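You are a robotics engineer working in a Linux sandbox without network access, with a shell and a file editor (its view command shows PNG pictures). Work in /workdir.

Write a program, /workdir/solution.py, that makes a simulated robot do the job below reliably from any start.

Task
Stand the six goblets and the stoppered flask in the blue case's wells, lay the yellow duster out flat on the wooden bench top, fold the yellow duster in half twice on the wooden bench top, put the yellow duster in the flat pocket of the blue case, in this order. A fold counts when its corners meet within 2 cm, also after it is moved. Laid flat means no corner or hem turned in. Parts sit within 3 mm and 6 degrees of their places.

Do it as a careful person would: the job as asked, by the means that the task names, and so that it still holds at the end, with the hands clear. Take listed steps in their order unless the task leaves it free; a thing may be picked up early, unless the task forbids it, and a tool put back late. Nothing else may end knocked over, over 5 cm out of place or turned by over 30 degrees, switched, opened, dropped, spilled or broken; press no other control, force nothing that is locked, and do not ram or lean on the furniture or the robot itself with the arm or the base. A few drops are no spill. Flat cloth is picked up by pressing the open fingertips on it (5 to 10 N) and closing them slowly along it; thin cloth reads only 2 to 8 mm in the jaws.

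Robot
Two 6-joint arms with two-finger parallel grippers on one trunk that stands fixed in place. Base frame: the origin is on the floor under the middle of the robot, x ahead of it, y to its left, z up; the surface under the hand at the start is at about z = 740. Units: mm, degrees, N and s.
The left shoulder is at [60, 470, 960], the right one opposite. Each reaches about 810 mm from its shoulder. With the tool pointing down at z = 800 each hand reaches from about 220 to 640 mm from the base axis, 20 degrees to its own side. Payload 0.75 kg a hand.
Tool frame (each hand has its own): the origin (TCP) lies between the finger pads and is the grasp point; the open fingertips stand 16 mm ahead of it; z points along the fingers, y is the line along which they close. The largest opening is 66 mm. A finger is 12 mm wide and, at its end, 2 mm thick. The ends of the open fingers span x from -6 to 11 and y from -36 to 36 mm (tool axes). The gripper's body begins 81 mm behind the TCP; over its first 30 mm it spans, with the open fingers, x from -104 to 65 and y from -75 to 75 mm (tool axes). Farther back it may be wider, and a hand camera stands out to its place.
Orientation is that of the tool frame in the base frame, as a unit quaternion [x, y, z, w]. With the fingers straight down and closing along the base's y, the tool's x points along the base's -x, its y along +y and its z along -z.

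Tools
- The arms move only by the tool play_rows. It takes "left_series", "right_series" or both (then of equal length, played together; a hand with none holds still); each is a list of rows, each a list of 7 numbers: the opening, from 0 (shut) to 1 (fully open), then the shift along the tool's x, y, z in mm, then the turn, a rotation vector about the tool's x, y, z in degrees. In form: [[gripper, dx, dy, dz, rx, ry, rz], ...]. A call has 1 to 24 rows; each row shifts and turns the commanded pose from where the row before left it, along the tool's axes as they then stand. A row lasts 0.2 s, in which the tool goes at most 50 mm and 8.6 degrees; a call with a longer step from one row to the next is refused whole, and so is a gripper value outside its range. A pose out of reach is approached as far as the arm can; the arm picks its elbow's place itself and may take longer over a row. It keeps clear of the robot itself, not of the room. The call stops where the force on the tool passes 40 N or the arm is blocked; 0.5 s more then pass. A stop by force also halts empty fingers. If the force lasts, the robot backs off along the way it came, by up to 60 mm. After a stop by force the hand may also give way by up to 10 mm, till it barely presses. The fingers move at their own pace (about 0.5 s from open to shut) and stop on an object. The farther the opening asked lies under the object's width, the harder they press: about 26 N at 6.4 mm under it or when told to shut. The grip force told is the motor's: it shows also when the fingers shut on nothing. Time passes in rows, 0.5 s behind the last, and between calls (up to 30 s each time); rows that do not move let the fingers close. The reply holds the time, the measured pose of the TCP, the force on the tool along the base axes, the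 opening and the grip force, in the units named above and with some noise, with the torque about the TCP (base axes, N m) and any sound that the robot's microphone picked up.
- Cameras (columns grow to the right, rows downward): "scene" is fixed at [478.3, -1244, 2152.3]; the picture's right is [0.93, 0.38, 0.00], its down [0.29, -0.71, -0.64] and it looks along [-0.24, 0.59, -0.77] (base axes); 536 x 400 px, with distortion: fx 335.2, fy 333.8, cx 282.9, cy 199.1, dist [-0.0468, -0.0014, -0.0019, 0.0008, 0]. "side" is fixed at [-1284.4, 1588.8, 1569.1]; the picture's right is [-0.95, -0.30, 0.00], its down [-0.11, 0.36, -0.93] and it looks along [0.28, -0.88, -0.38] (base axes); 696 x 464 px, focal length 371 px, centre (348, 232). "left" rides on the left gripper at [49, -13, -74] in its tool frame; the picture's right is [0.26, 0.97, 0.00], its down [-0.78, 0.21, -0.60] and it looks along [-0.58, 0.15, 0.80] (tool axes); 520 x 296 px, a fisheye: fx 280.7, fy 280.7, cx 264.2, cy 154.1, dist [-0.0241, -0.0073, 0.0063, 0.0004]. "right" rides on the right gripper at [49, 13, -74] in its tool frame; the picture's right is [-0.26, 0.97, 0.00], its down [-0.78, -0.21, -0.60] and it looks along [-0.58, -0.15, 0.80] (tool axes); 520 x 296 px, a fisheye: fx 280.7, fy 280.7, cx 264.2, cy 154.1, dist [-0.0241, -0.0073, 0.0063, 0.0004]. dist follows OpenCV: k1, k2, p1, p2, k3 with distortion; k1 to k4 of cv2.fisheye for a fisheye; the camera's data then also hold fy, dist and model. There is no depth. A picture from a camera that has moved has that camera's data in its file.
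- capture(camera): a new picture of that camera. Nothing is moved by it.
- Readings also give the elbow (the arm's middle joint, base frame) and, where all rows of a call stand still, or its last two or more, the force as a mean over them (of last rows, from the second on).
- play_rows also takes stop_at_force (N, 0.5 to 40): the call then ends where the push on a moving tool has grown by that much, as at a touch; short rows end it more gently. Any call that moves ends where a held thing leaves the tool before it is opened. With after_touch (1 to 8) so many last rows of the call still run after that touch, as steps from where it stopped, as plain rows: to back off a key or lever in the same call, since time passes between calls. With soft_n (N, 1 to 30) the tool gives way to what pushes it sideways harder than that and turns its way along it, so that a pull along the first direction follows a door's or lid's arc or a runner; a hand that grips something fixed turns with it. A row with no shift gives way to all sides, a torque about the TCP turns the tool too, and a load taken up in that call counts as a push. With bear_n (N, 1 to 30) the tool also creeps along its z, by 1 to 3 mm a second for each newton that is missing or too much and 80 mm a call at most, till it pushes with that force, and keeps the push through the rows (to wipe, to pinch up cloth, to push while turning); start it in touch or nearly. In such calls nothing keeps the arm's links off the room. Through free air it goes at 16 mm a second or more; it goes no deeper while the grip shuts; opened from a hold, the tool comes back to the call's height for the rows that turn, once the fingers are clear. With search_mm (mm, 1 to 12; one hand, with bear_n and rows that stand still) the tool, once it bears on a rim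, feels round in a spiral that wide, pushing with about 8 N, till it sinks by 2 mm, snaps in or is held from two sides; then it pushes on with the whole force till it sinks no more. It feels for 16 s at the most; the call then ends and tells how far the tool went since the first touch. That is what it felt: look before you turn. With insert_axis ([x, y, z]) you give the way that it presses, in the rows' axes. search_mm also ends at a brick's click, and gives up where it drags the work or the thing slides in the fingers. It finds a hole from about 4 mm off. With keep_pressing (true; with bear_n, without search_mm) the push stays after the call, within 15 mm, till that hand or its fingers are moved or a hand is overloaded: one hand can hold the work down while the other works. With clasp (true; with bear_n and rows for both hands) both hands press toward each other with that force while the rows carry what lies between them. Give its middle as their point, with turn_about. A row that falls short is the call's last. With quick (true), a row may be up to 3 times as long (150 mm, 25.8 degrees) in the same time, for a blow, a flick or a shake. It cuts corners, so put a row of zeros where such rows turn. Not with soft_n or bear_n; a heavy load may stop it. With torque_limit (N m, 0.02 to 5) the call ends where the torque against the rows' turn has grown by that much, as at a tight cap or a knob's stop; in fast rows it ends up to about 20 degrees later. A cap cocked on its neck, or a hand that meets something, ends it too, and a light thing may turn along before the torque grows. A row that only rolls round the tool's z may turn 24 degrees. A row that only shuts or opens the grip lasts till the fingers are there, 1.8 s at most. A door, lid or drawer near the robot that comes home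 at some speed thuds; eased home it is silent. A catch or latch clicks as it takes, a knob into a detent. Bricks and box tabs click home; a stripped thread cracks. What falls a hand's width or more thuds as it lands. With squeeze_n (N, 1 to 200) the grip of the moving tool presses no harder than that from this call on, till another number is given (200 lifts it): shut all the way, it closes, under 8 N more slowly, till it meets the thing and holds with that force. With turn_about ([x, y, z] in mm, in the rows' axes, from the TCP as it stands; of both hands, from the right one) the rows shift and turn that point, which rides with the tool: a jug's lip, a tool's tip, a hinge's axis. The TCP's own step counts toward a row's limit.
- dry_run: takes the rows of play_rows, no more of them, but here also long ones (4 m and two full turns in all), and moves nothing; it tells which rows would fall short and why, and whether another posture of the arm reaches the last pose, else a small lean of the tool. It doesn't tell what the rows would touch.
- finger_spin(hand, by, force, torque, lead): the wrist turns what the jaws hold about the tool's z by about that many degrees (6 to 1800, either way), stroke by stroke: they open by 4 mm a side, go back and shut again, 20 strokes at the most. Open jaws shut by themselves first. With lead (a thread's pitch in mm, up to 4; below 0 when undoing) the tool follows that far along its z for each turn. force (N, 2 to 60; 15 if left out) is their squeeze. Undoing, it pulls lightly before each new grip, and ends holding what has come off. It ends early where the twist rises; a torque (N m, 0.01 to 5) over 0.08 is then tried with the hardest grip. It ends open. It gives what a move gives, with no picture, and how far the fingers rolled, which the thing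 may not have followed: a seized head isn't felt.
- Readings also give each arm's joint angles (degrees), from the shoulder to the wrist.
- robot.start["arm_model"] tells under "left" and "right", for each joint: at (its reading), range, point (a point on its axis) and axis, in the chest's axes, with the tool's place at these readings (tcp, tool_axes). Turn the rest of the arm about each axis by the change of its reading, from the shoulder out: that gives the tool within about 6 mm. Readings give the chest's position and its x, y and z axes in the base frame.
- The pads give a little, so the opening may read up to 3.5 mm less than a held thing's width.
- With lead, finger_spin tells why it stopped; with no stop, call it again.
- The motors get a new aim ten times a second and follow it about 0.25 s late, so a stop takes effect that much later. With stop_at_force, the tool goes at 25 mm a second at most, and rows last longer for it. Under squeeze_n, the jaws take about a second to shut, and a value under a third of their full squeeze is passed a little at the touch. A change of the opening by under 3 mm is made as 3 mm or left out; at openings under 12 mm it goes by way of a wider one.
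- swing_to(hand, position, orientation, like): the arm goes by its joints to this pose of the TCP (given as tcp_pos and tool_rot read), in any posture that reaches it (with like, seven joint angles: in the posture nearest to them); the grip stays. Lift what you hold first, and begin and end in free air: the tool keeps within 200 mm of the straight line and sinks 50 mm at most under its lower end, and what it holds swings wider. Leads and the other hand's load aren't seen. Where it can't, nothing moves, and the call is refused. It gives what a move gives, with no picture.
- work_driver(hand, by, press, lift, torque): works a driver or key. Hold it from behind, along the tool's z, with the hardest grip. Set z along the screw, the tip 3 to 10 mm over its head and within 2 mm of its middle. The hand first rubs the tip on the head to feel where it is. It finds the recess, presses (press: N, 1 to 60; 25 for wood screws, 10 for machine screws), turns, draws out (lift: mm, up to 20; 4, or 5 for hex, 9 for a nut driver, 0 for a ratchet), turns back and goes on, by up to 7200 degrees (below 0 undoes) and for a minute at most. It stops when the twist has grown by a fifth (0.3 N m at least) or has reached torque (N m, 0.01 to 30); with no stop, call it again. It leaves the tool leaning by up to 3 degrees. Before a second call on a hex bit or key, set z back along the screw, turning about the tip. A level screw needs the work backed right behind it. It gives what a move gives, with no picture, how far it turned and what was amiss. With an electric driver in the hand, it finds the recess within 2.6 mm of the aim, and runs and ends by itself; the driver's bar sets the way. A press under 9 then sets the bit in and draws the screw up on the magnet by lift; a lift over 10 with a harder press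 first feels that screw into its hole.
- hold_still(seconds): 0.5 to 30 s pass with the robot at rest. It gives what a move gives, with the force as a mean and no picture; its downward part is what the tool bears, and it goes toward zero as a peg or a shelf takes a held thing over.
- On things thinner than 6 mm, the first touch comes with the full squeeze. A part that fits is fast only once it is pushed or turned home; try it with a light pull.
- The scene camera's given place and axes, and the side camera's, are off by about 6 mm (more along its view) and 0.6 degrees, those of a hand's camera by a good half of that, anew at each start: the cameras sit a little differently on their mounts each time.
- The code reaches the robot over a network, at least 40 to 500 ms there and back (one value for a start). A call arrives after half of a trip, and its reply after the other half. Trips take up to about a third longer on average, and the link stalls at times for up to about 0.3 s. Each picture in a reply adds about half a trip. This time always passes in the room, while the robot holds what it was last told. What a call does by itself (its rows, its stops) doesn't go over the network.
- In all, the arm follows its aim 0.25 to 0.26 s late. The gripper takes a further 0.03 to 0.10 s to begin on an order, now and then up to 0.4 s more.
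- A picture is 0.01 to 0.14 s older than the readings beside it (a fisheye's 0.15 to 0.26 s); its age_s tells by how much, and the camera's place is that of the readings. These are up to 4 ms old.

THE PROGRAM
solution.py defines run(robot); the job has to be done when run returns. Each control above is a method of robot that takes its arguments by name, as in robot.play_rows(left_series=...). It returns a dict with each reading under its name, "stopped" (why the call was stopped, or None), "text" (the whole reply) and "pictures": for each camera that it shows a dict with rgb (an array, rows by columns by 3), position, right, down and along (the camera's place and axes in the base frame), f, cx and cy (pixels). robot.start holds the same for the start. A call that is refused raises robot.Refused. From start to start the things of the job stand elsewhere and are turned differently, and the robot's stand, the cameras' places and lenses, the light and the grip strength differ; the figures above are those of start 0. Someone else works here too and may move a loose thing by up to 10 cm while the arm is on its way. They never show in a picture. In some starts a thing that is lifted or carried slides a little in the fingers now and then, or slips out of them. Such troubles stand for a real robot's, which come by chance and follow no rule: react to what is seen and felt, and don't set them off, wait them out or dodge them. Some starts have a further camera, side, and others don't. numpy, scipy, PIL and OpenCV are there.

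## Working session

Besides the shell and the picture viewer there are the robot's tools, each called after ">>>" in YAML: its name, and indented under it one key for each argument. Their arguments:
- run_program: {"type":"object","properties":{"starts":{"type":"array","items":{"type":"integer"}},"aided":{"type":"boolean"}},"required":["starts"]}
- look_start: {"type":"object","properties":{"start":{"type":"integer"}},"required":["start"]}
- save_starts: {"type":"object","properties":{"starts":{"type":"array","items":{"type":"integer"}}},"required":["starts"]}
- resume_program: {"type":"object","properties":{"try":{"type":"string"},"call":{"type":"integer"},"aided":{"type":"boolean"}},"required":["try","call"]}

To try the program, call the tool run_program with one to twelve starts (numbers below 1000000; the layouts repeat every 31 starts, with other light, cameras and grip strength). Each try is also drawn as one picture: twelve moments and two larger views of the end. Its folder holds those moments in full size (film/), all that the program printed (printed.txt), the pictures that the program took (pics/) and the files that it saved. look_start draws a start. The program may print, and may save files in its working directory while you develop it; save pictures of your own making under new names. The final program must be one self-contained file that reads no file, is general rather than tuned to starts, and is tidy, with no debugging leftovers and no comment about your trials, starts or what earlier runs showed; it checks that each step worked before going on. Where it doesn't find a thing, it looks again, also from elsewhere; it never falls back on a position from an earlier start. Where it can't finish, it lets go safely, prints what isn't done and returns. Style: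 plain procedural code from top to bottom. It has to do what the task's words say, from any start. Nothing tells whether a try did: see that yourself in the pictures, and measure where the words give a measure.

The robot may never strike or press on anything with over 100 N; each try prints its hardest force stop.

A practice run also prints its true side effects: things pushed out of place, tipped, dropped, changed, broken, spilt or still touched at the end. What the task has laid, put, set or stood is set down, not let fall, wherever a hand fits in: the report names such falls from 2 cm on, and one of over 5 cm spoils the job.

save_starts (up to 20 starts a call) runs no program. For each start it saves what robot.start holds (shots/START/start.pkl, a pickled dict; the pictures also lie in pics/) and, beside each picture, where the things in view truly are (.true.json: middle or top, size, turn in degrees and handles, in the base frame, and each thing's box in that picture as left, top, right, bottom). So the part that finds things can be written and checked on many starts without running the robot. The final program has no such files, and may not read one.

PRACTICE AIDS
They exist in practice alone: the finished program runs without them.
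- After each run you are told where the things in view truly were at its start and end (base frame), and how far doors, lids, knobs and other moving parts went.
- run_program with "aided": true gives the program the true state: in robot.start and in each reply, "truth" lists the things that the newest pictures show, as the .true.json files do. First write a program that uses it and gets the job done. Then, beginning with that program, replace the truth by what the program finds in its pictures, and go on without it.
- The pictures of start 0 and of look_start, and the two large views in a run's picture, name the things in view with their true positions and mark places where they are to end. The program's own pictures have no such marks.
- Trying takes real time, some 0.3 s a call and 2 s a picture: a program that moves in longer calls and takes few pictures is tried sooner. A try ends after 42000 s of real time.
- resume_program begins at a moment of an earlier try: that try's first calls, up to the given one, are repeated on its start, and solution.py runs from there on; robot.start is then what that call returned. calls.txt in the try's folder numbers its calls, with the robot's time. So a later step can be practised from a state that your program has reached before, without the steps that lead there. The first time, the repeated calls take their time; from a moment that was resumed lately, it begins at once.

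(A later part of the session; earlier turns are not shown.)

```bash
cd /workdir && cat src/a_core.py src/b_see.py src/c_room.py
```

```text
import cv2
import numpy as np
from scipy.ndimage import gaussian_filter1d, maximum_filter1d
from scipy.optimize import least_squares
from scipy.spatial.transform import Rotation

# Lengths are in mm and angles in degrees. Heights count from the bench top = BENCH.
BENCH, BOARD, POCKET, INSERT, RIM = 740.0, 752.0, 756.0, 778.5, 782.0
BENCH_EDGE = 240.0               # x of the bench's near edge
SIDE = {"left": 1, "right": -1}
OTHER = {"left": "right", "right": "left"}
FULL = 66.0                      # largest opening
TIP = 16.0                       # fingertips ahead of the TCP
UP = np.array([0.0, 0.0, 1.0])

ARM = {"left": {}, "right": {}}  # what is known of each arm
WORLD = {}                       # the robot, the case's pose, the things found


class GiveUp(Exception):
    """The job cannot go on."""


# ---------------------------------------------------------------- poses

def turn(axis, angle):
    """Rotation about the x (0), y (1) or z (2) axis."""
    c, s = np.cos(np.radians(angle)), np.sin(np.radians(angle))
    i, j = (axis + 1) % 3, (axis + 2) % 3
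    R = np.eye(3)
    R[i, i], R[j, j], R[i, j], R[j, i] = c, c, -s, s
    return R


def spin(vector):
    return cv2.Rodrigues(np.radians(np.asarray(vector, float)))[0]


def spin_of(R):
    return Rotation.from_matrix(R).as_rotvec(degrees=True)


def pose(position, R=None):
    T = np.eye(4)
    T[:3, 3] = position
    if R is not None:
        T[:3, :3] = R
    return T


def inverse(T):
    return pose(-T[:3, :3].T @ T[:3, 3], T[:3, :3].T)


def carry(T, points):
    return np.asarray(points, float) @ T[:3, :3].T + T[:3, 3]


def shifted(T, shift):
    return pose(T[:3, 3] + shift, T[:3, :3])


def nudged(T, x):
    """T shifted by x[:3] and turned about its own origin by x[3:], in world axes."""
    return pose(T[:3, 3] + x[:3], spin(x[3:6]) @ T[:3, :3])


def gap(A, B):
    """The nudge that takes B to A."""
    return np.r_[A[:3, 3] - B[:3, 3], spin_of(A[:3, :3] @ B[:3, :3].T)]


def unit(v):
    v = np.asarray(v, float)
    return v / (np.linalg.norm(v, axis=-1, keepdims=True) + 1e-12)


def length(v):
    return float(np.linalg.norm(v))


def heading(v):
    return float(np.degrees(np.arctan2(v[1], v[0])))


def toward(angle):
    return turn(2, angle)[:, 0]


def wrapped(angle):
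    return (angle + 180.0) % 360.0 - 180.0


def aimed(yaw, tilt=0.0):
    """Fingers down, tilted forward by tilt; the camera looks toward yaw."""
    return turn(2, yaw) @ turn(1, 180.0 - tilt)


# ---------------------------------------------------------------- arm model

LINKS = np.array([[0, 0, 0], [60, 0, 299.85], [0, 0, 300], [0, 0, 0], [0, 0, 0], [0, 0, 199.8]])
JOINT_AXES = (2, 1, 1, 2, 1, 2)
JOINT_LOW = np.array([-170, -95, 32, -165, -98, -168])
JOINT_HIGH = np.array([170, 66, 172, 165, 121, 168])
# Unknown errors of an arm: base (6), joint zeros (6), sag (4), camera mount (6), and their spread.
ERROR_SPREAD = np.array([7, 7, 4, .5, .5, .5, 1.2, 1, 1, 2.5, 2.5, 2.5, .06, .15, .5, .5,
                         2, 2, 2, .35, .35, .35])


def shoulder(hand):
    return np.array([60.0, 470.0 * SIDE[hand], 960.0])


def bearing(hand, point):
    return heading(np.asarray(point)[:2] - shoulder(hand)[:2])


def chain(hand, q):
    """Tool pose, joint places and joint axes at joint angles q."""
    p, R, places, axes = shoulder(hand), np.eye(3), [], []
    for k, link, angle in zip(JOINT_AXES, LINKS, q):
        sign = -SIDE[hand] if k == 2 else 1
        places.append(p)
        axes.append(sign * R[:, k])
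        R = R @ turn(k, sign * angle)
        p = p + R @ link
    return pose(p, R), np.array(places), np.array(axes)


def joints_for(hand, T, near):
    """Joint angles for pose T, elbow up and nearest to `near`; None beyond the arm's length."""
    s = -SIDE[hand]
    w = T[:3, 3] - LINKS[5, 2] * T[:3, 2] - shoulder(hand)
    upper, fore, d = length(LINKS[1]), LINKS[2, 2], length(w)
    if not 60 < d < upper + fore:
        return None
    crank = np.degrees(np.arctan2(LINKS[1, 0], LINKS[1, 2]))
    bend = np.degrees(np.arccos((d * d - upper ** 2 - fore ** 2) / (2 * upper * fore)))
    rise = np.degrees(np.arccos((d * d + upper ** 2 - fore ** 2) / (2 * upper * d)))
    q1 = np.degrees(np.arctan2(np.hypot(w[0], w[1]), w[2])) - rise - crank
    q2 = bend + crank
    M = (turn(2, heading(w)) @ turn(1, q1 + q2)).T @ T[:3, :3]
    pitch = np.degrees(np.arccos(np.clip(M[2, 2], -1, 1)))
    a, c = heading(M[:2, 2]), heading([-M[2, 0], M[2, 1]])
    both = [np.array([s * heading(w), q1, q2, s * wrapped(a + f), p, s * wrapped(c + f)])
            for f, p in ((0, pitch), (180, -pitch))]
    return min(both, key=lambda q: abs(q[3] - near[3]) + abs(q[4] - near[4]))


def gravity_load(hand, q):
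    """Rough torque of the arm's own weight on each joint, N m."""
    T, places, axes = chain(hand, q)
    masses = (((places[1] + places[2]) / 2, 0.8, 2), ((places[2] + places[4]) / 2, 0.9, 4),
              (places[4] + 70 * T[:3, 2], 0.9, 6))
    load = np.zeros(6)
    for centre, kg, n in masses:
        arm = centre - places[:n]
        load[:n] += 0.00981 * kg * (axes[:n, 1] * arm[:, 0] - axes[:n, 0] * arm[:, 1])
    return load


def joint_errors(hand, q, errors):
    return errors[6:12] + np.r_[0, errors[12:16], 0] * gravity_load(hand, q)


def base_error(hand, errors):
    R = spin(errors[3:6])
    return pose(shoulder(hand) + errors[:3] - R @ shoulder(hand), R)


def true_tool(hand, q):
    errors = ARM[hand]["errors"]
    return base_error(hand, errors) @ chain(hand, q + joint_errors(hand, q, errors))[0]


def true_joints(hand, T, near):
    """Motor angles that truly bring the tool to T; None if it is out of the arm's range."""
    errors = ARM[hand]["errors"]
    real = joints_for(hand, inverse(base_error(hand, errors)) @ T, near)
    if real is None:
        return None
    q = real - joint_errors(hand, real - errors[6:12], errors)
    return q if np.all((q > JOINT_LOW) & (q < JOINT_HIGH)) else None


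def reachable(hand, T):
    """Whether the arm reaches T with its wrist bent the usual way."""
    q = true_joints(hand, T, np.array([0, 0, 0, 0, 90, 0]))
    return q is not None and q[4] > 12 and abs(q[3]) < 125


def raised(hand, T, height):
    """T lifted by `height`, and leaning away from the shoulder as far as the reach needs."""
    axis = toward(bearing(hand, T[:3, 3]) - 90)
    for lean in range(0, 90, 2):
        higher = nudged(T, np.r_[0, 0, height, lean * axis])
        if reachable(hand, higher):
            return higher
    return T


def mount(hand):
    """The camera's pose in the tool frame."""
    return nudged(ARM[hand]["mount"], ARM[hand]["errors"][16:])


def tool(hand):
    return true_tool(hand, ARM[hand]["q"])


def camera_model(hand, q):
    """The camera's pose at q, and how it changes with each of the arm's errors."""
    errors = ARM[hand]["errors"]
    B = base_error(hand, errors)
    T, places, axes = chain(hand, q + joint_errors(hand, q, errors))
    T, places, axes = B @ T, carry(B, places), axes @ B[:3, :3].T
    C = T @ mount(hand)
    J = np.zeros((6, 22))
    J[:3, :3] = np.eye(3)
    J[:, 3:6] = np.vstack([np.radians(np.cross(np.eye(3), C[:3, 3] - shoulder(hand))).T, np.eye(3)])
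    J[:, 6:12] = np.vstack([np.radians(np.cross(axes, C[:3, 3] - places)).T, axes.T])
    J[:, 12:16] = J[:, 7:11] * gravity_load(hand, q)[1:5]
    J[:3, 16:19] = J[3:, 19:] = T[:3, :3]
    return C, J


def fit_errors(hand):
    """Fit the arm's errors to all camera poses measured so far."""
    arm = ARM[hand]
    for _ in range(3 if len(arm["sightings"]) < 8 else 1):
        H, b = arm["prior"].copy(), arm["prior"] @ (arm["prior_mean"] - arm["errors"])
        for q, seen, weight in arm["sightings"]:
            C, J = camera_model(hand, q)
            miss = gap(seen, C)
            trust = 1.0 if len(arm["sightings"]) < 6 else 1 / (1 + miss @ weight @ miss / 30)
            H += trust * J.T @ weight @ J
            b += trust * J.T @ weight @ miss
        arm["doubt"] = np.linalg.inv(H)
        arm["errors"] = arm["errors"] + arm["doubt"] @ b


# ---------------------------------------------------------------- moving

def read_pose(reply, hand):
    return pose(reply[hand + "_tcp_pos"], Rotation.from_quat(reply[hand + "_tool_rot"]).as_matrix())


def take_readings(reply):
    for hand, arm in ARM.items():
        told = np.array(reply[hand + "_joint angles"])[[0, 1, 3, 4, 5, 6]]
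        q = joints_for(hand, read_pose(reply, hand), told)
        arm["q"] = q if q is not None and np.abs(q - told).max() < 1.0 else told
        arm["width"] = reply[hand + "_grip_width"]
        arm["force"] = np.array(reply.get(hand + "_mean force", reply[hand + "_contact_force"]))
    return reply


def wake_up(robot):
    WORLD.clear()
    WORLD["robot"] = robot
    take_readings(robot.start)
    for hand, arm in ARM.items():
        s = SIDE[hand]
        arm.update(errors=np.zeros(22), prior_mean=np.zeros(22), prior=np.diag(ERROR_SPREAD ** -2.0),
                   doubt=np.diag(ERROR_SPREAD ** 2), sightings=[], grip=FULL, anchored=False,
                   command=read_pose(robot.start, hand),
                   lag=np.array([[0.15, -0.02, -0.15, 0.15, 0.15, 0.15],
                                 [-0.15, -0.22, -1.0, -0.15, -0.15, -0.15]]))
        arm["mount"] = inverse(arm["command"]) @ told_camera(robot.start["pictures"][hand])


def lag_scale(hand, q):
    """The shoulder's friction grows with its load."""
    return np.array([1, max(gravity_load(hand, q)[1], 2.0), 1, 1, 1, 1])


def rows_between(A, B, grip):
    step = inverse(A) @ B
    rotation = spin_of(step[:3, :3])
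    n = int(max(1, np.ceil(length(step[:3, 3]) / 49), np.ceil(length(rotation) / 8.5)))
    part = spin(rotation / n)
    shifts = [np.linalg.matrix_power(part.T, k) @ step[:3, 3] / n for k in range(n)]
    return [[grip / FULL, *map(float, s), *map(float, rotation / n)] for s in shifts]


def still_rows(hand, n):
    return [[ARM[hand]["grip"] / FULL, 0, 0, 0, 0, 0, 0] for _ in range(n)]


def line(A, B, speed=30.0, n=None):
    """Poses from A (left out) to B, at most `speed` mm apart."""
    d = gap(B, A)
    n = n or int(max(1, np.ceil(length(d[:3]) / speed), np.ceil(length(d[3:]) / min(7.0, speed / 3))))
    return [nudged(A, d * k / n) for k in range(1, n + 1)]


def joint_path(hand, poses, q=None):
    """Motor angles along a path of true poses; None if the arm cannot follow it."""
    q, path = ARM[hand]["q"] if q is None else q, []
    for T in poses:
        new = true_joints(hand, T, q)
        if new is None or np.abs(new - q).max() > 60:
            return None
        q = new
        path.append(q)
    return path


def commands_for(hand, path):
    """Commanded poses that lead the joints along a path, each ahead by its friction."""
    arm = ARM[hand]
    at = arm["q"].copy()
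    aim = joints_for(hand, arm["command"], at)
    aim = at.copy() if aim is None else aim
    commands, travel = [], np.zeros(6)
    for q in path:
        step = q - at
        moves = np.abs(step) > 0.06
        lag = np.where(step > 0, arm["lag"][0], arm["lag"][1]) * lag_scale(hand, q)
        aim = np.where(moves, q + lag, aim)
        travel = np.where(moves, np.where(step * travel > 0, travel, 0) + step, travel)
        at = np.where(moves, q, at)
        commands.append(chain(hand, aim)[0])
    return commands, aim, travel


def play(series, **options):
    """Play rows for one or both hands. Returns the reason if they were cut short."""
    count = len(next(iter(series.values())))
    for first in range(0, count, 24):
        parts = {hand + "_series": rows[first:first + 24] for hand, rows in series.items()}
        reply = take_readings(WORLD["robot"].play_rows(**parts, **options))
        why = reply["stopped"] or ("out of reach" if "out of reach" in reply["text"] else None)
        if why or "bear_n" in options:
            for hand in series:
                ARM[hand].update(command=chain(hand, ARM[hand]["q"])[0], anchored=False)
        if why:
            dev_print("stopped:", why)  #DEV
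            return why
    return None


def follow(paths, rest=0, grips=None, **options):
    """Lead one or both hands along paths of motor angles of equal length."""
    plans = {hand: commands_for(hand, path) for hand, path in paths.items()}
    series = {hand: [] for hand in paths}
    for k in range(len(next(iter(paths.values())))):
        for hand in paths if grips is not None else ():
            ARM[hand]["grip"] = float(grips[k])
        steps = {hand: rows_between(ARM[hand]["command"], plans[hand][0][k], ARM[hand]["grip"])
                 for hand in paths}
        most = max(len(rows) for rows in steps.values())
        for hand, rows in steps.items():
            series[hand] += rows + still_rows(hand, most - len(rows))
            ARM[hand]["command"] = plans[hand][0][k]
    why = play({hand: rows + still_rows(hand, rest) for hand, rows in series.items()}, **options)
    for hand, (_, aim, travel) in plans.items():
        arm = ARM[hand]
        if arm["anchored"] and not options:
            seen = (aim - arm["q"]) / lag_scale(hand, arm["q"])
            for k, moved in enumerate((travel > 1.5, travel < -1.5)):
                arm["lag"][k] += 0.2 * moved * np.clip(seen - arm["lag"][k], -0.3, 0.3)
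    return why


def trace(hand, poses, **options):
    path = joint_path(hand, poses)
    if path is None:
        raise GiveUp("a move of the %s hand is out of its reach" % hand)
    return follow({hand: path}, **options)


def move(hand, T, speed=30.0, grip=None, **options):
    """Move the tool in a straight line to the true pose T."""
    if grip is not None:
        ARM[hand]["grip"] = float(grip)
    return trace(hand, line(tool(hand), T, speed), **options)


def anchor(hand):
    """In free air: make the commanded pose known again after a call that changed it."""
    arm = ARM[hand]
    if arm["anchored"]:
        return
    T = chain(hand, arm["q"] + arm["lag"].mean(0) * lag_scale(hand, arm["q"]))[0]
    q = arm["q"]
    try:
        take_readings(WORLD["robot"].swing_to(
            hand=hand, position=T[:3, 3].tolist(), orientation=Rotation.from_matrix(T[:3, :3]).as_quat().tolist(),
            like=[float(a) for a in (q[0], q[1], 0, q[2], q[3], q[4], q[5])]))
    except WORLD["robot"].Refused as refusal:
        dev_print("anchor refused", refusal)  #DEV
        return
    arm.update(command=T, anchored=True)


def joint_line(hand, goal, q=None):
    q = ARM[hand]["q"] if q is None else q
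    n = int(max(1, np.ceil(np.max(np.abs(goal - q) / [4, 4, 5, 7, 7, 7]))))
    return [q + (goal - q) * k / n for k in range(1, n + 1)]


def go(hand, T, grip=None, **options):
    """Move through free air to T: straight if the arm can, else by its joints."""
    anchor(hand)
    if grip is not None:
        ARM[hand]["grip"] = float(grip)
    goal = true_joints(hand, T, np.array([0, 0, 0, 0, 90, 0]))
    if goal is None:
        raise GiveUp("a pose of the %s hand is out of its reach" % hand)
    path = joint_path(hand, line(tool(hand), T, 38.0))
< truncated lines 412-493 >
...cv2.drawContours(mask, cv2.findContours((labels == label).astype(np.uint8), cv2.RETR_EXTERNAL,
                                                cv2.CHAIN_APPROX_SIMPLE)[0], -1, 1, -1)
    return grown(cv2.morphologyEx(mask, cv2.MORPH_CLOSE, disk(22)), 5)


def snap(hand):
    """A picture from the hand's camera, placed by the arm model."""
    view = dict(WORLD["robot"].capture(camera=hand)["pictures"][hand])
    arm = ARM[hand]
    q = joints_for(hand, told_camera(view) @ inverse(arm["mount"]), arm["q"])
    if q is None or np.abs(q - arm["q"]).max() > 3:
        q = arm["q"]
    view.update(hand=hand, q=q, width=arm["width"], image=view["rgb"].astype(np.float32),
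                T=camera_model(hand, q)[0], fixed=False)
    dev_view(view)  #DEV
    return view


# ---------------------------------------------------------------- the case as a landmark

# The case's frame: origin under its middle, x from the pocket to the wells.
GOBLET_WELLS = [(118, 72), (60, 72), (60, 24), (118, -72), (60, -24), (60, -72)]
FLASK_WELL = (118, 0)
SHADES = dict(rim=(85, 100, 160), wall=(25, 25, 50), red=(195, 65, 85), shade=(110, 35, 50),
              felt=(65, 130, 95), trim=(190, 150, 100), wood=(160, 122, 88))


def case_edges(eye):
    """The edges of case and board seen from `eye`: points, tangents, normals, colours on both sides."""
    parts = []

    def add(points, tangents, normals, inner, outer):
        parts.append([np.broadcast_to(np.asarray(v, float), points.shape)
                      for v in (points, tangents, normals, SHADES[inner], SHADES[outer])])

    def straight(a, b, normal, inner, outer, visible=True):
        if visible:
            points = np.linspace(a, b, int(length(np.subtract(b, a)) / 7))[1:-1]
            add(points, unit(np.subtract(b, a)), normal, inner, outer)

    height = max(eye[2] - RIM, 1.0)
    for s in (-1, 1):
        out, n = (eye[1] * s - 100) / height, (0, s, 0)
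        straight((-155, 100 * s, RIM), (155, 100 * s, RIM), n, "rim",
                 "wall" if out > 0.1 else "felt" if s < 0 else "wood", not 0 < out < 0.1)
        straight((-151, 96 * s, RIM), (30, 96 * s, RIM), n, "wall" if out < -0.1 else "red", "rim",
                 not -0.12 < out < -0.02)
        straight((30, 96 * s, RIM), (151, 96 * s, RIM), n, "red", "rim", out > -0.15)
        out, n = (eye[0] * s - 155) / height, (s, 0, 0)
        straight((155 * s, -100, RIM), (155 * s, 100, RIM), n, "rim", "wall" if out > 0.1 else "wood",
                 out > 0.1 or out < (-0.5 if s > 0 else 0))
        straight((151 * s, -96, RIM), (151 * s, 96, RIM), n, "wall" if out < -0.1 and s < 0 else "red", "rim",
                 out > -0.3 if s > 0 else not -0.12 < out < -0.02)
        straight((159 * s, -287.3, BOARD), (159 * s, -120, BOARD), n, "felt", "trim")
    straight((30, -96, INSERT), (30, 96, INSERT), (1, 0, 0), "shade", "red", eye[0] < 10)
    straight((-155, -100, BOARD), (155, -100, BOARD), (0, 1, 0), "felt", "wall", (-eye[1] - 100) / height > 0.15)
    straight((-159, -287.3, BOARD), (159, -287.3, BOARD), (0, 1, 0), "trim", "felt")
    ring = np.array([toward(a) for a in range(0, 360, 20)])
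    for (x, y), radius in [(well, 15.05) for well in GOBLET_WELLS] + [(FLASK_WELL, 23.2)]:
        add((x, y, INSERT) + radius * ring, np.cross(UP, ring), ring, "shade", "red")
    return [np.concatenate(column) for column in zip(*parts)]


def edge_normals(view, T, points, tangents, normals):
    """Pixels of edge points, and the edges' normals in the picture."""
    at = project(view, points, T)
    along = unit(project(view, points + tangents, T) - at)
    n = np.stack([-along[:, 1], along[:, 0]], 1)
    return at, n * np.sign(((project(view, points + normals, T) - at) * n).sum(1))[:, None]


def profiles(image, at, n, offsets):
    """The picture along lines across an edge."""
    along = np.stack([n[:, 1], -n[:, 0]], 1)[:, None]
    pixels = at[:, None] + offsets[None, :, None] * n[:, None]
    return sum(sample(image, pixels + k * along) for k in (-1, 0, 1)) / 3


def best_steps(slope, merit, offsets):
    """For each profile the place of its best peak of slope, and that peak's merit."""
    peak = np.zeros(slope.shape, bool)
    peak[:, 1:-1] = (slope[:, 1:-1] >= slope[:, :-2]) & (slope[:, 1:-1] > slope[:, 2:])
    merit = np.where(peak, merit, 0)
    rows, j = np.arange(len(slope)), np.clip(merit.argmax(1), 1, len(offsets) - 2)
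    a, b, c = slope[rows, j - 1], slope[rows, j], slope[rows, j + 1]
    return offsets[j] + 0.25 * (a - c) / np.minimum(a - 2 * b + c, -1e-6), merit[rows, j]


def inside(view, pixels, margin=3):
    rows, columns = view["rgb"].shape[:2]
    return np.all((pixels > margin) & (pixels < np.array([columns, rows]) - 1 - margin), -1)


def find_case_edges(view, T, reach):
    """Look for the case's edges within `reach` pixels of where a camera at T (case frame) sees them."""
    points, tangents, normals, inner, outer = case_edges(T[:3, 3])
    at, n = edge_normals(view, T, points, tangents, normals)
    use = inside(view, at)
    points, at, n, inner, outer = points[use], at[use], n[use], inner[use], outer[use]
    if not len(points):
        return points, at, n
    offsets = np.arange(-reach - 2, reach + 2.1, 0.5)
    colours = profiles(view["image"], at, n, offsets)
    slope = 2 * gaussian_filter1d((colours * unit(outer - inner)[:, None]).sum(-1), 1.3, axis=1, order=1)[:, 4:-4]
    wrong = 0
    for seen, shade in ((colours[:, :-8], inner), (colours[:, 8:], outer)):
        thin = (shade == SHADES["rim"]).all(1) | (shade == SHADES["trim"]).all(1)
        off = np.linalg.norm(chroma(seen) - chroma(shade)[:, None], axis=-1)
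        wrong = np.maximum(wrong, np.where(thin, 0.4, 1.0)[:, None] * off / 0.15)
    shift, merit = best_steps(slope, slope * np.exp(-wrong ** 2) * (wrong < 1), offsets[4:-4])
    good = merit > 2.5
    return points[good], (at + shift[:, None] * n)[good], n[good]


def pixel_slopes(view, T, points, n):
    """How far edge points move along their normals for each nudge of the camera."""
    at = project(view, points, T)
    return np.stack([((project(view, points, nudged(T, 0.01 * e)) - at) * n).sum(1) / 0.01 for e in np.eye(6)], 1)


def track_case(view, guess, doubt):
    """The camera's pose from the case's edges, starting at `guess`; with its weight and the edges that fit."""
    to_case, prior = inverse(WORLD["case"]), np.linalg.inv(doubt)
    spread = 5 * np.sqrt(np.trace(doubt[3:, 3:])) + 1.2 * np.sqrt(np.trace(doubt[:3, :3]))
    T, H, fits = guess, np.zeros((6, 6)), 0
    for reach in [r for r in (22, 14, 8) if r < 3 * spread] + [5, 3, 2]:
        points, found, n = find_case_edges(view, to_case @ T, reach)
        if len(points) < 15:
            return guess, np.zeros((6, 6)), 0
        points, scale = carry(WORLD["case"], points), max(0.4, reach / 6)
        J = pixel_slopes(view, T, points, n)
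        for _ in range(5):
            miss = ((found - project(view, points, T)) * n).sum(1)
            w = 1 / (1 + (miss / scale) ** 2) / (1.5 * scale) ** 2
            H = J.T @ (w[:, None] * J)
            T = nudged(T, np.linalg.solve(H + prior, J.T @ (w * miss) + prior @ gap(guess, T)))
        fits = int((np.abs(miss) < 0.5).sum())
        if reach == 2 and fits < 0.55 * len(points):
            fits = 0
    return T, H, fits


def match_case(view):
    """Rough pose of the case as this picture shows it, or None."""
    step = 5.0
    grid = level_grid(100, 850, -600, 600, 770, step)
    r, g, b = np.moveaxis(sample(view["image"], project(view, grid)), -1, 0)
    lit = np.maximum(np.maximum(r, g), b) > 95
    red = np.where((r > 1.7 * g) & (r > 1.4 * b) & (b > 0.9 * g) & lit, 1.0, -0.7 * lit).astype(np.float32)
    green = ((g > 1.25 * r) & (g > 1.05 * b) & (g > 50)).astype(np.float32)
    patch, best = level_grid(-330, 331, -330, 331, 0, step), (0, None)
    for yaw in range(-180, 180, 4):
        x, y, _ = np.moveaxis(patch @ turn(2, yaw), -1, 0)
        lining = (np.abs(x) < 151) & (np.abs(y) < 96)
        border = (np.abs(x) < 185) & (np.abs(y) < 130) & ~lining
        felt = (np.abs(x) < 159) & (y < -100) & (y > -287)
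        score = sum(cv2.filter2D(layer, -1, kernel.astype(np.float32), borderType=cv2.BORDER_CONSTANT)
                    for layer, kernel in ((red, lining), (-np.maximum(red, 0), border), (0.5 * green, felt)))
        at = np.unravel_index(score.argmax(), score.shape)
        if score[at] > best[0]:
            best = (score[at], pose([*grid[at][:2], 0], turn(2, yaw)))
    return best[1] if best[0] > 1200 else None


POSE_NOISE = np.diag(np.array([0.6, 0.6, 0.7, 0.12, 0.12, 0.12]) ** 2)


def fix_view(view, guess=None):
    """Correct a picture's pose by the case, if it shows, and learn the arm's errors from it."""
    hand = view["hand"]
    C, J = camera_model(hand, view["q"])
    T, H, fits = track_case(view, C if guess is None else guess, J @ ARM[hand]["doubt"] @ J.T + 3 * POSE_NOISE)
    view.update(T=C, fixed=fits >= (40 if len(ARM[hand]["sightings"]) > 3 else 120))
    if view["fixed"]:
        view["T"] = T
        if fits >= 90:
            weight = np.linalg.inv(np.linalg.inv(H + 1e-6 * np.eye(6)) + POSE_NOISE)
            ARM[hand]["sightings"] = (ARM[hand]["sightings"] + [(view["q"], T, weight)])
            fit_errors(hand)
    dev_print("view", view.get("id"), hand, "fits", fits, "off", gap(T, C).round(1))  #DEV
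    return view


def look(hand):
    return fix_view(snap(hand))


def viewing_pose(hand, target, yaw, tilt, distance):
    """The tool's pose that shows `target` in the open upper middle of its camera's picture."""
    R = aimed(yaw, tilt)
    sight = R @ unit([-0.40, 0.10 * SIDE[hand], 0.91])
    return pose(np.asarray(target) - distance * sight - R @ ARM[hand]["mount"][:3, 3], R)


def park(hand):
    go(hand, pose([300, 430 * SIDE[hand], 1010], aimed(0)))


def recentre(hand):
    """Move the case, and all seen by it, so that this arm's base stands where it is told."""
    arm = ARM[hand]
    level = np.array([1, 1, 0, 0, 0, 0]) * arm["errors"][:6]
    level[5] = arm["errors"][5] - SIDE[hand] * arm["errors"][6]
    back = inverse(base_error(hand, level))
    WORLD["case"] = back @ WORLD["case"]
    arm["sightings"] = [(q, back @ T, weight) for q, T, weight in arm["sightings"]]
    arm["errors"][[0, 1, 5, 6]] = 0
    fit_errors(hand)


def calibrate(hand):
    """Find the case and look at it from several sides, to learn how this arm's readings are off."""
    for y in (0, 150, -150, 300, -300):
        spot = [450, y, RIM] if "case" not in WORLD else carry(WORLD["case"], [0, y / 3, RIM])
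        T = viewing_pose(hand, spot, bearing(hand, spot) * 0.6, 10, 340)
        if not reachable(hand, T):
            continue
        go(hand, T, grip=FULL, rest=1)
        view = snap(hand)
        seen = match_case(view)
        if seen is None:
            continue
        known = "case" in WORLD
        WORLD.setdefault("case", seen)
        if fix_view(view, WORLD["case"] @ inverse(seen) @ view["T"])["fixed"]:
            break
        if not known:
            del WORLD["case"]
    else:
        raise GiveUp("the blue case was not found")
    middle, views = carry(WORLD["case"], [20, -20, RIM]), [view]
    for swing, tilt, distance in ((-30, 10, 300), (-55, -5, 260), (-10, 30, 260), (25, 25, 330),
                                  (60, 5, 280), (15, -8, 230), (-5, 5, 360)):
        for more in (0, 8, 16, 24, 32):
            T = viewing_pose(hand, middle, bearing(hand, middle) - SIDE[hand] * swing, tilt + more, distance)
            if T[2, 3] > 915 and reachable(hand, T):
                go(hand, T, rest=1)
                views.append(look(hand))
                break
    if len(ARM[hand]["sightings"]) < 4:
        raise GiveUp("the %s camera does not make out the case" % hand)
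    ARM[hand]["fingers"] = finger_mask(views)
    if not ARM[OTHER[hand]]["sightings"]:
        recentre(hand)


# ---------------------------------------------------------------- keeping clear

FINGERTIP = np.array([4.0, 0.0, TIP])


def box_shell(low, high, step=9.0):
    axes = [np.linspace(a, b, int(np.ceil((b - a) / step)) + 1) for a, b in zip(low, high)]
    grid = np.stack(np.meshgrid(*axes, indexing="ij"), -1).reshape(-1, 3)
    return grid[np.any((grid == low) | (grid == high), axis=1)]


def gripper_body(hand):
    """Points on the rail, the camera, the bracket opposite it and the wrist, in the tool frame."""
    camera_y = -13 * SIDE[hand]
    return np.vstack([box_shell((-36, -76, -100), (26, 76, -76), 12),
                      box_shell((20, camera_y - 13, -98), (65, camera_y + 13, -73)),
                      box_shell((-110, -24, -140), (-36, 24, -92), 13),
                      box_shell((-38, -22, -225), (20, 22, -100), 22)])


BODY = {hand: gripper_body(hand) for hand in SIDE}


def finger_points(width):
    """Points on both fingers at an opening, in the tool frame."""
    points = []
    for back in (0, 4, 8, 13, 19, 26, 34, 43, 53, 64, 76, 90):
        for x in np.linspace(max(-0.44 * back, -31), min(8 + 0.25 * back, 27), 3 if back < 15 else 5):
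            for y in (0.06 * back, min(2 + 0.38 * back, 27)):
                points += [(x, s * (width / 2 + y), TIP - back) for s in (-1, 1)]
    return np.array(points)


def box_distance(points, low, high):
    out = np.maximum(np.subtract(low, points), np.subtract(points, high))
    return np.linalg.norm(np.maximum(out, 0), axis=-1) + np.minimum(out.max(-1), 0)


def rod_distance(points, a, b, radius):
    """Distance from a cylinder with the axis from a to b."""
    axis, offset = unit(np.subtract(b, a)), points - np.asarray(a)
    along = offset @ axis
    out = np.stack([np.linalg.norm(offset - along[:, None] * axis, axis=1) - radius,
                    np.maximum(-along, along - length(np.subtract(b, a)))], 1)
    return np.linalg.norm(np.maximum(out, 0), axis=1) + np.minimum(out.max(1), 0)


def case_distance(points):
    """Distance from the board, the case's walls and its insert."""
    p = carry(inverse(WORLD["case"]), points)
    boxes = [((-165, -293, 700), (165, 107, BOARD)), ((-155, -100, 700), (155, 100, POCKET)),
             ((30, -100, 700), (155, 100, INSERT)), ((-155, -100, 700), (-151, 100, RIM)),
             ((151, -100, 700), (155, 100, RIM)), ((-155, -100, 700), (155, -96, RIM)),
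             ((-155, 96, 700), (155, 100, RIM))]
    return np.min([box_distance(p, low, high) for low, high in boxes], axis=0)


def clearance(hand, T, width, rods=None):
    """How far the gripper at T stays from the case and from the things (rods) that stand about."""
    body = carry(T, BODY[hand])
    points = np.vstack([carry(T, finger_points(width)), body])
    low = points[points[:, 2] < 960]
    room = body[:, 2].min() - BENCH
    if len(low):
        room = min([room, case_distance(low).min()]
                   + [rod_distance(low, *rod).min() for rod in (WORLD.get("rods", []) if rods is None else rods)])
    return float(room)
```

```bash
cd /workdir && sed -n 405,425p src/a_core.py; sed -n 1,85p src/b_see.py; cat src/d_cloth_see.py
```

```text
    anchor(hand)
    if grip is not None:
        ARM[hand]["grip"] = float(grip)
    goal = true_joints(hand, T, np.array([0, 0, 0, 0, 90, 0]))
    if goal is None:
        raise GiveUp("a pose of the %s hand is out of its reach" % hand)
    path = joint_path(hand, line(tool(hand), T, 38.0))
    if path is None or np.abs(path[-1] - goal).max() > 1:
        path = joint_line(hand, goal)
    return follow({hand: path}, **options)


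def set_grip(hand, width, **options):
    ARM[hand]["grip"] = float(width)
    return play({hand: still_rows(hand, 2)}, **options)


# ---------------------------------------------------------------- pictures

def told_camera(picture):
    u, _, vt = np.linalg.svd(np.array([picture["right"], picture["down"], picture["along"]]).T)
    return pose(picture["position"], u @ vt)


def project(view, points, T=None):
    """Pixels of world points in a hand camera's picture."""
    T = view["T"] if T is None else T
    c = (np.asarray(points, float) - T[:3, 3]) @ T[:3, :3]
    r = np.hypot(c[..., 0], c[..., 1]) + 1e-9
    a = np.arctan2(r, c[..., 2])
    k, a2 = view["dist"], np.minimum(a * a, 2.0)
    scale = a * (1 + a2 * (k[0] + a2 * (k[1] + a2 * (k[2] + a2 * k[3])))) / r
    return np.stack([view["f"] * scale * c[..., 0] + view["cx"], view["fy"] * scale * c[..., 1] + view["cy"]], -1)


def rays(view, pixels):
    """World directions of pixels."""
    pixels = np.asarray(pixels, float)
    x, y = (pixels[..., 0] - view["cx"]) / view["f"], (pixels[..., 1] - view["cy"]) / view["fy"]
    d = np.hypot(x, y) + 1e-9
    a, k = d, view["dist"]
    for _ in range(5):
        a2 = a * a
        a = d / (1 + a2 * (k[0] + a2 * (k[1] + a2 * (k[2] + a2 * k[3]))))
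    return np.stack([np.sin(a) * x / d, np.sin(a) * y / d, np.cos(a)], -1) @ view["T"][:3, :3].T


def on_level(view, pixels, z):
    """Where the rays of pixels meet the height z."""
    d, eye = rays(view, pixels), view["T"][:3, 3]
    return eye + d * ((z - eye[2]) / np.minimum(d[..., 2], -1e-3))[..., None]


def sample(image, pixels, outside=0.0):
    flat = np.asarray(pixels, np.float32).reshape(-1, 2)
    count = len(flat)
    grid = np.resize(flat, (count // 1024 + 1, 1024, 2))
    got = cv2.remap(image, grid[..., 0], grid[..., 1], cv2.INTER_LINEAR,
                    borderMode=cv2.BORDER_CONSTANT, borderValue=(outside,) * 4)
    return got.reshape(-1, *image.shape[2:])[:count].reshape(*np.shape(pixels)[:-1], *image.shape[2:])


def level_grid(x0, x1, y0, y1, z, step):
    x, y = np.meshgrid(np.arange(x0, x1, step), np.arange(y0, y1, step), indexing="ij")
    return np.stack([x, y, np.full(x.shape, float(z))], -1)


def chroma(colour):
    c = np.asarray(colour, float) + 8
    return c / c.sum(-1, keepdims=True)


def disk(radius):
    return cv2.getStructuringElement(cv2.MORPH_ELLIPSE, (2 * radius + 1,) * 2)


def grown(mask, radius):
    return cv2.dilate(mask.astype(np.uint8), disk(radius)) > 0


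def finger_mask(views):
    """The pixels that the open fingers cover: those that stay dark and grey from picture to picture."""
    smooth = np.array([cv2.GaussianBlur(view["image"], (0, 0), 1.0) for view in views])
    top, low = smooth.max(-1), smooth.min(-1)
    dull = np.mean((top < 150) & (top - low < 14 + 0.18 * top), axis=0) > 0.7
    _, labels = cv2.connectedComponents(cv2.morphologyEx(dull.astype(np.uint8), cv2.MORPH_OPEN, disk(2)))
    mask = np.zeros(labels.shape, np.uint8)
    for label in np.argsort(-np.bincount(labels.ravel())[1:])[:2] + 1:
        cv2.drawContours(mask, cv2.findContours((labels == label).astype(np.uint8), cv2.RETR_EXTERNAL,
                                                cv2.CHAIN_APPROX_SIMPLE)[0], -1, 1, -1)
    return grown(cv2.morphologyEx(mask, cv2.MORPH_CLOSE, disk(22)), 5)


def snap(hand):
    """A picture from the hand's camera, placed by the arm model."""
    view = dict(WORLD["robot"].capture(camera=hand)["pictures"][hand])
    arm = ARM[hand]
    q = joints_for(hand, told_camera(view) @ inverse(arm["mount"]), arm["q"])
    if q is None or np.abs(q - arm["q"]).max() > 3:
        q = arm["q"]


# ---------------------------------------------------------------- seeing the duster

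MAP_ORIGIN = np.array([180.0, -300.0])
MAP_SHAPE = (640, 1060)


def yellowness(view):
    """Over 1 where a pixel shows the duster, about 0 on the bench."""
    r, g, b = np.moveaxis(cv2.GaussianBlur(view["image"], (0, 0), 0.7) + 6, -1, 0)
    hue = np.log(g / b) - 0.9 * np.log(r / g)
    wood = (np.abs(hue - 0.08) < 0.17) & (r > 1.1 * g) & (g > 1.1 * b) & (g > 60) & (r < 255)
    base, redness = (np.median(hue[wood]), np.median((r / g)[wood])) if wood.sum() > 500 else (0.06, 1.22)
    unclipped = np.where(r > 255, np.maximum(r, np.minimum(g, 240) * redness), r)
    score = (np.log(g / b) - 0.9 * np.log(unclipped / g) - base) / 0.2
    score = np.maximum(score, np.where(b < 0.96 * g, (g - 238) / 15, 0))
    return np.where((r > 0.95 * g) & (g > 35), np.minimum(score, 2), 0).astype(np.float32)


def map_points(cells):
    return np.asarray(cells, float) + MAP_ORIGIN


def bench_map(view, z=BENCH + 1):
    """The picture's yellowness on a 1 mm map of the level z; nan where it does not show."""
    x, y = MAP_ORIGIN
    grid = level_grid(x, x + MAP_SHAPE[0], y, y + MAP_SHAPE[1], z, 1.0)
    pixels = project(view, grid)
    score = np.where(ARM[view["hand"]]["fingers"], np.nan, yellowness(view)).astype(np.float32)
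    flat = sample(score, pixels, np.nan)
    eye = view["T"][:3, 3]
    flat[np.hypot(grid[..., 0] - eye[0], grid[..., 1] - eye[1]) > 1.5 * (eye[2] - z)] = np.nan
    return flat


def largest_patch(mask):
    """The largest joined part of a mask, with its holes filled."""
    mask = cv2.morphologyEx(mask.astype(np.uint8), cv2.MORPH_OPEN, disk(1))
    contours, _ = cv2.findContours(mask, cv2.RETR_EXTERNAL, cv2.CHAIN_APPROX_NONE)
    patch = np.zeros(mask.shape, np.uint8)
    if contours:
        cv2.drawContours(patch, [max(contours, key=cv2.contourArea)], -1, 1, -1)
    return patch > 0


def outline_of(patch):
    """Points 1 mm apart round a patch of the map, anticlockwise."""
    contour = max(cv2.findContours(patch.astype(np.uint8), cv2.RETR_EXTERNAL, cv2.CHAIN_APPROX_NONE)[0], key=len)
    points = gaussian_filter1d(map_points(contour[:, 0, ::-1]), 1.0, axis=0, mode="wrap")
    if np.sum(points[:, 0] * np.roll(points[:, 1], -1) - points[:, 1] * np.roll(points[:, 0], -1)) < 0:
        points = points[::-1]
    points = np.vstack([points, points[:1]])
    run = np.r_[0, np.cumsum(np.linalg.norm(np.diff(points, axis=0), axis=1))]
    return np.stack([np.interp(np.arange(0, run[-1], 1.0), run, column) for column in points.T], 1)


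def cross2(a, b):
    return a[..., 0] * b[..., 1] - a[..., 1] * b[..., 0]


def fit_line(points):
    """A point on the line through points, its direction from first to last, and their scatter round it."""
    middle = points.mean(0)
    along = np.linalg.svd(points - middle, full_matrices=False)[2][0]
    along = along * np.sign(along @ (points[-1] - points[0]) + 1e-9)
    return middle, along, float(np.std(cross2(along, points - middle)))


def straight_run(points):
    """How far points go on nearly straight from their first."""
    for n in range(20, len(points), 5):
        middle, along, _ = fit_line(points[:n])
        if np.abs(cross2(along, points[:n] - middle)).max() > 1.6 + 0.015 * n:
            return n - 5
    return len(points)


def find_corners(outline, doubtful):
    """The outline's pointed places, each with its angle, how blunt it is and how far its sides run straight."""
    count, corners = len(outline), []
    before, after = outline - np.roll(outline, 9, 0), np.roll(outline, -9, 0) - outline
    bend = np.degrees(np.arctan2(cross2(before, after), (before * after).sum(1)))
    for i in np.flatnonzero((bend > 38) & (bend == maximum_filter1d(bend, 17, mode="wrap"))):
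        sides = [(i + s * np.arange(4, min(300, count // 2))) % count for s in (1, -1)]
        sides = [side[:np.argmax(np.r_[doubtful[side], True])] for side in sides]
        if doubtful[i] or min(map(len, sides)) < 22:
            continue
        (p, a, rough_a), (q, b, rough_b) = (fit_line(outline[side[:22]]) for side in sides)
        angle = np.degrees(np.arctan2(cross2(a, b), a @ b)) % 360
        if not 25 < angle < 150:
            continue
        at = p + a * cross2(q - p, b) / cross2(a, b)
        corners.append(dict(at=at, tip=outline[i], sides=(a, b), inward=unit(a + b), angle=angle,
                            blunt=np.linalg.norm(outline - at, axis=1).min(), rough=max(rough_a, rough_b),
                            runs=[straight_run(outline[side]) + 4 for side in sides]))
    return corners


def shape_from(flat):
    """The duster as a map shows it, or None."""
    patch = largest_patch(np.nan_to_num(flat) > 1)
    if patch.sum() < 1500:
        return None
    outline = outline_of(patch)
    cells = np.rint(outline - MAP_ORIGIN).astype(int)
    doubtful = grown(np.isnan(flat) & ~patch, 3)[cells[:, 0], cells[:, 1]]
    return dict(patch=patch, outline=outline, doubtful=doubtful, area=float(patch.sum()),
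                middle=map_points(np.argwhere(patch).mean(0)), corners=find_corners(outline, doubtful))


def frame_of(shape):
    """The four-sided figure that fits the duster's outline: its corners, anticlockwise from the near right."""
    points = shape["outline"][~shape["doubtful"] & (shape["outline"][:, 0] > BENCH_EDGE + 6)]
    corners = cv2.boxPoints(cv2.minAreaRect(shape["outline"].astype(np.float32))).astype(float)
    corners = corners[np.argsort([(heading(c - corners.mean(0)) + 180) % 360 for c in corners])]
    for reach in (22, 10, 5):
        lines = []
        for a, b in zip(corners, np.roll(corners, -1, 0)):
            along = (points - a) @ (b - a) / length(b - a) ** 2
            near = points[(along > 0.1) & (along < 0.9) & (np.abs(cross2(unit(b - a), points - a)) < reach)]
            lines.append(fit_line(near)[:2] if len(near) > 0.3 * length(b - a) else (a, unit(b - a)))
        corners = np.array([p + u * cross2(q - p, v) / cross2(u, v) for (p, u), (q, v) in zip(lines[-1:] + lines, lines)])
    return corners


def steep_view(hand, spot, distance, turned=0.0):
    """A reachable pose that shows a spot of the bench as much from above as the arm can."""
    target = [spot[0], spot[1], BENCH]
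    for tilt in range(-20, 41, 5):
        for swing in (0, -30, 30, -60, 60, -90):
            T = viewing_pose(hand, target, bearing(hand, target) + turned + SIDE[hand] * swing, tilt, distance)
            if reachable(hand, T) and length((T[:3, 3] - shoulder(hand))[:2]) > 215:
                return T
    return None


def survey(spot):
    """Map the duster with the left camera, looking again wherever its outline is hidden."""
    flat, shape = np.full(MAP_SHAPE, np.nan, np.float32), None
    for _ in range(5):
        T = steep_view("left", spot, 400)
        if T is None:
            break
        go("left", T, grip=FULL, rest=2)
        new = bench_map(snap("left"))
        flat = np.where(np.isnan(flat), new, flat)
        shape = shape_from(flat)
        if shape is None or shape["doubtful"].sum() < 6:
            break
        hidden = shape["outline"][shape["doubtful"]]
        far = hidden[np.argmax(np.linalg.norm(hidden - spot[:2], axis=1))]
        spot = hidden[np.linalg.norm(hidden - far, axis=1) < 120].mean(0)
    dev_shape(shape, flat)  #DEV
    return shape
```

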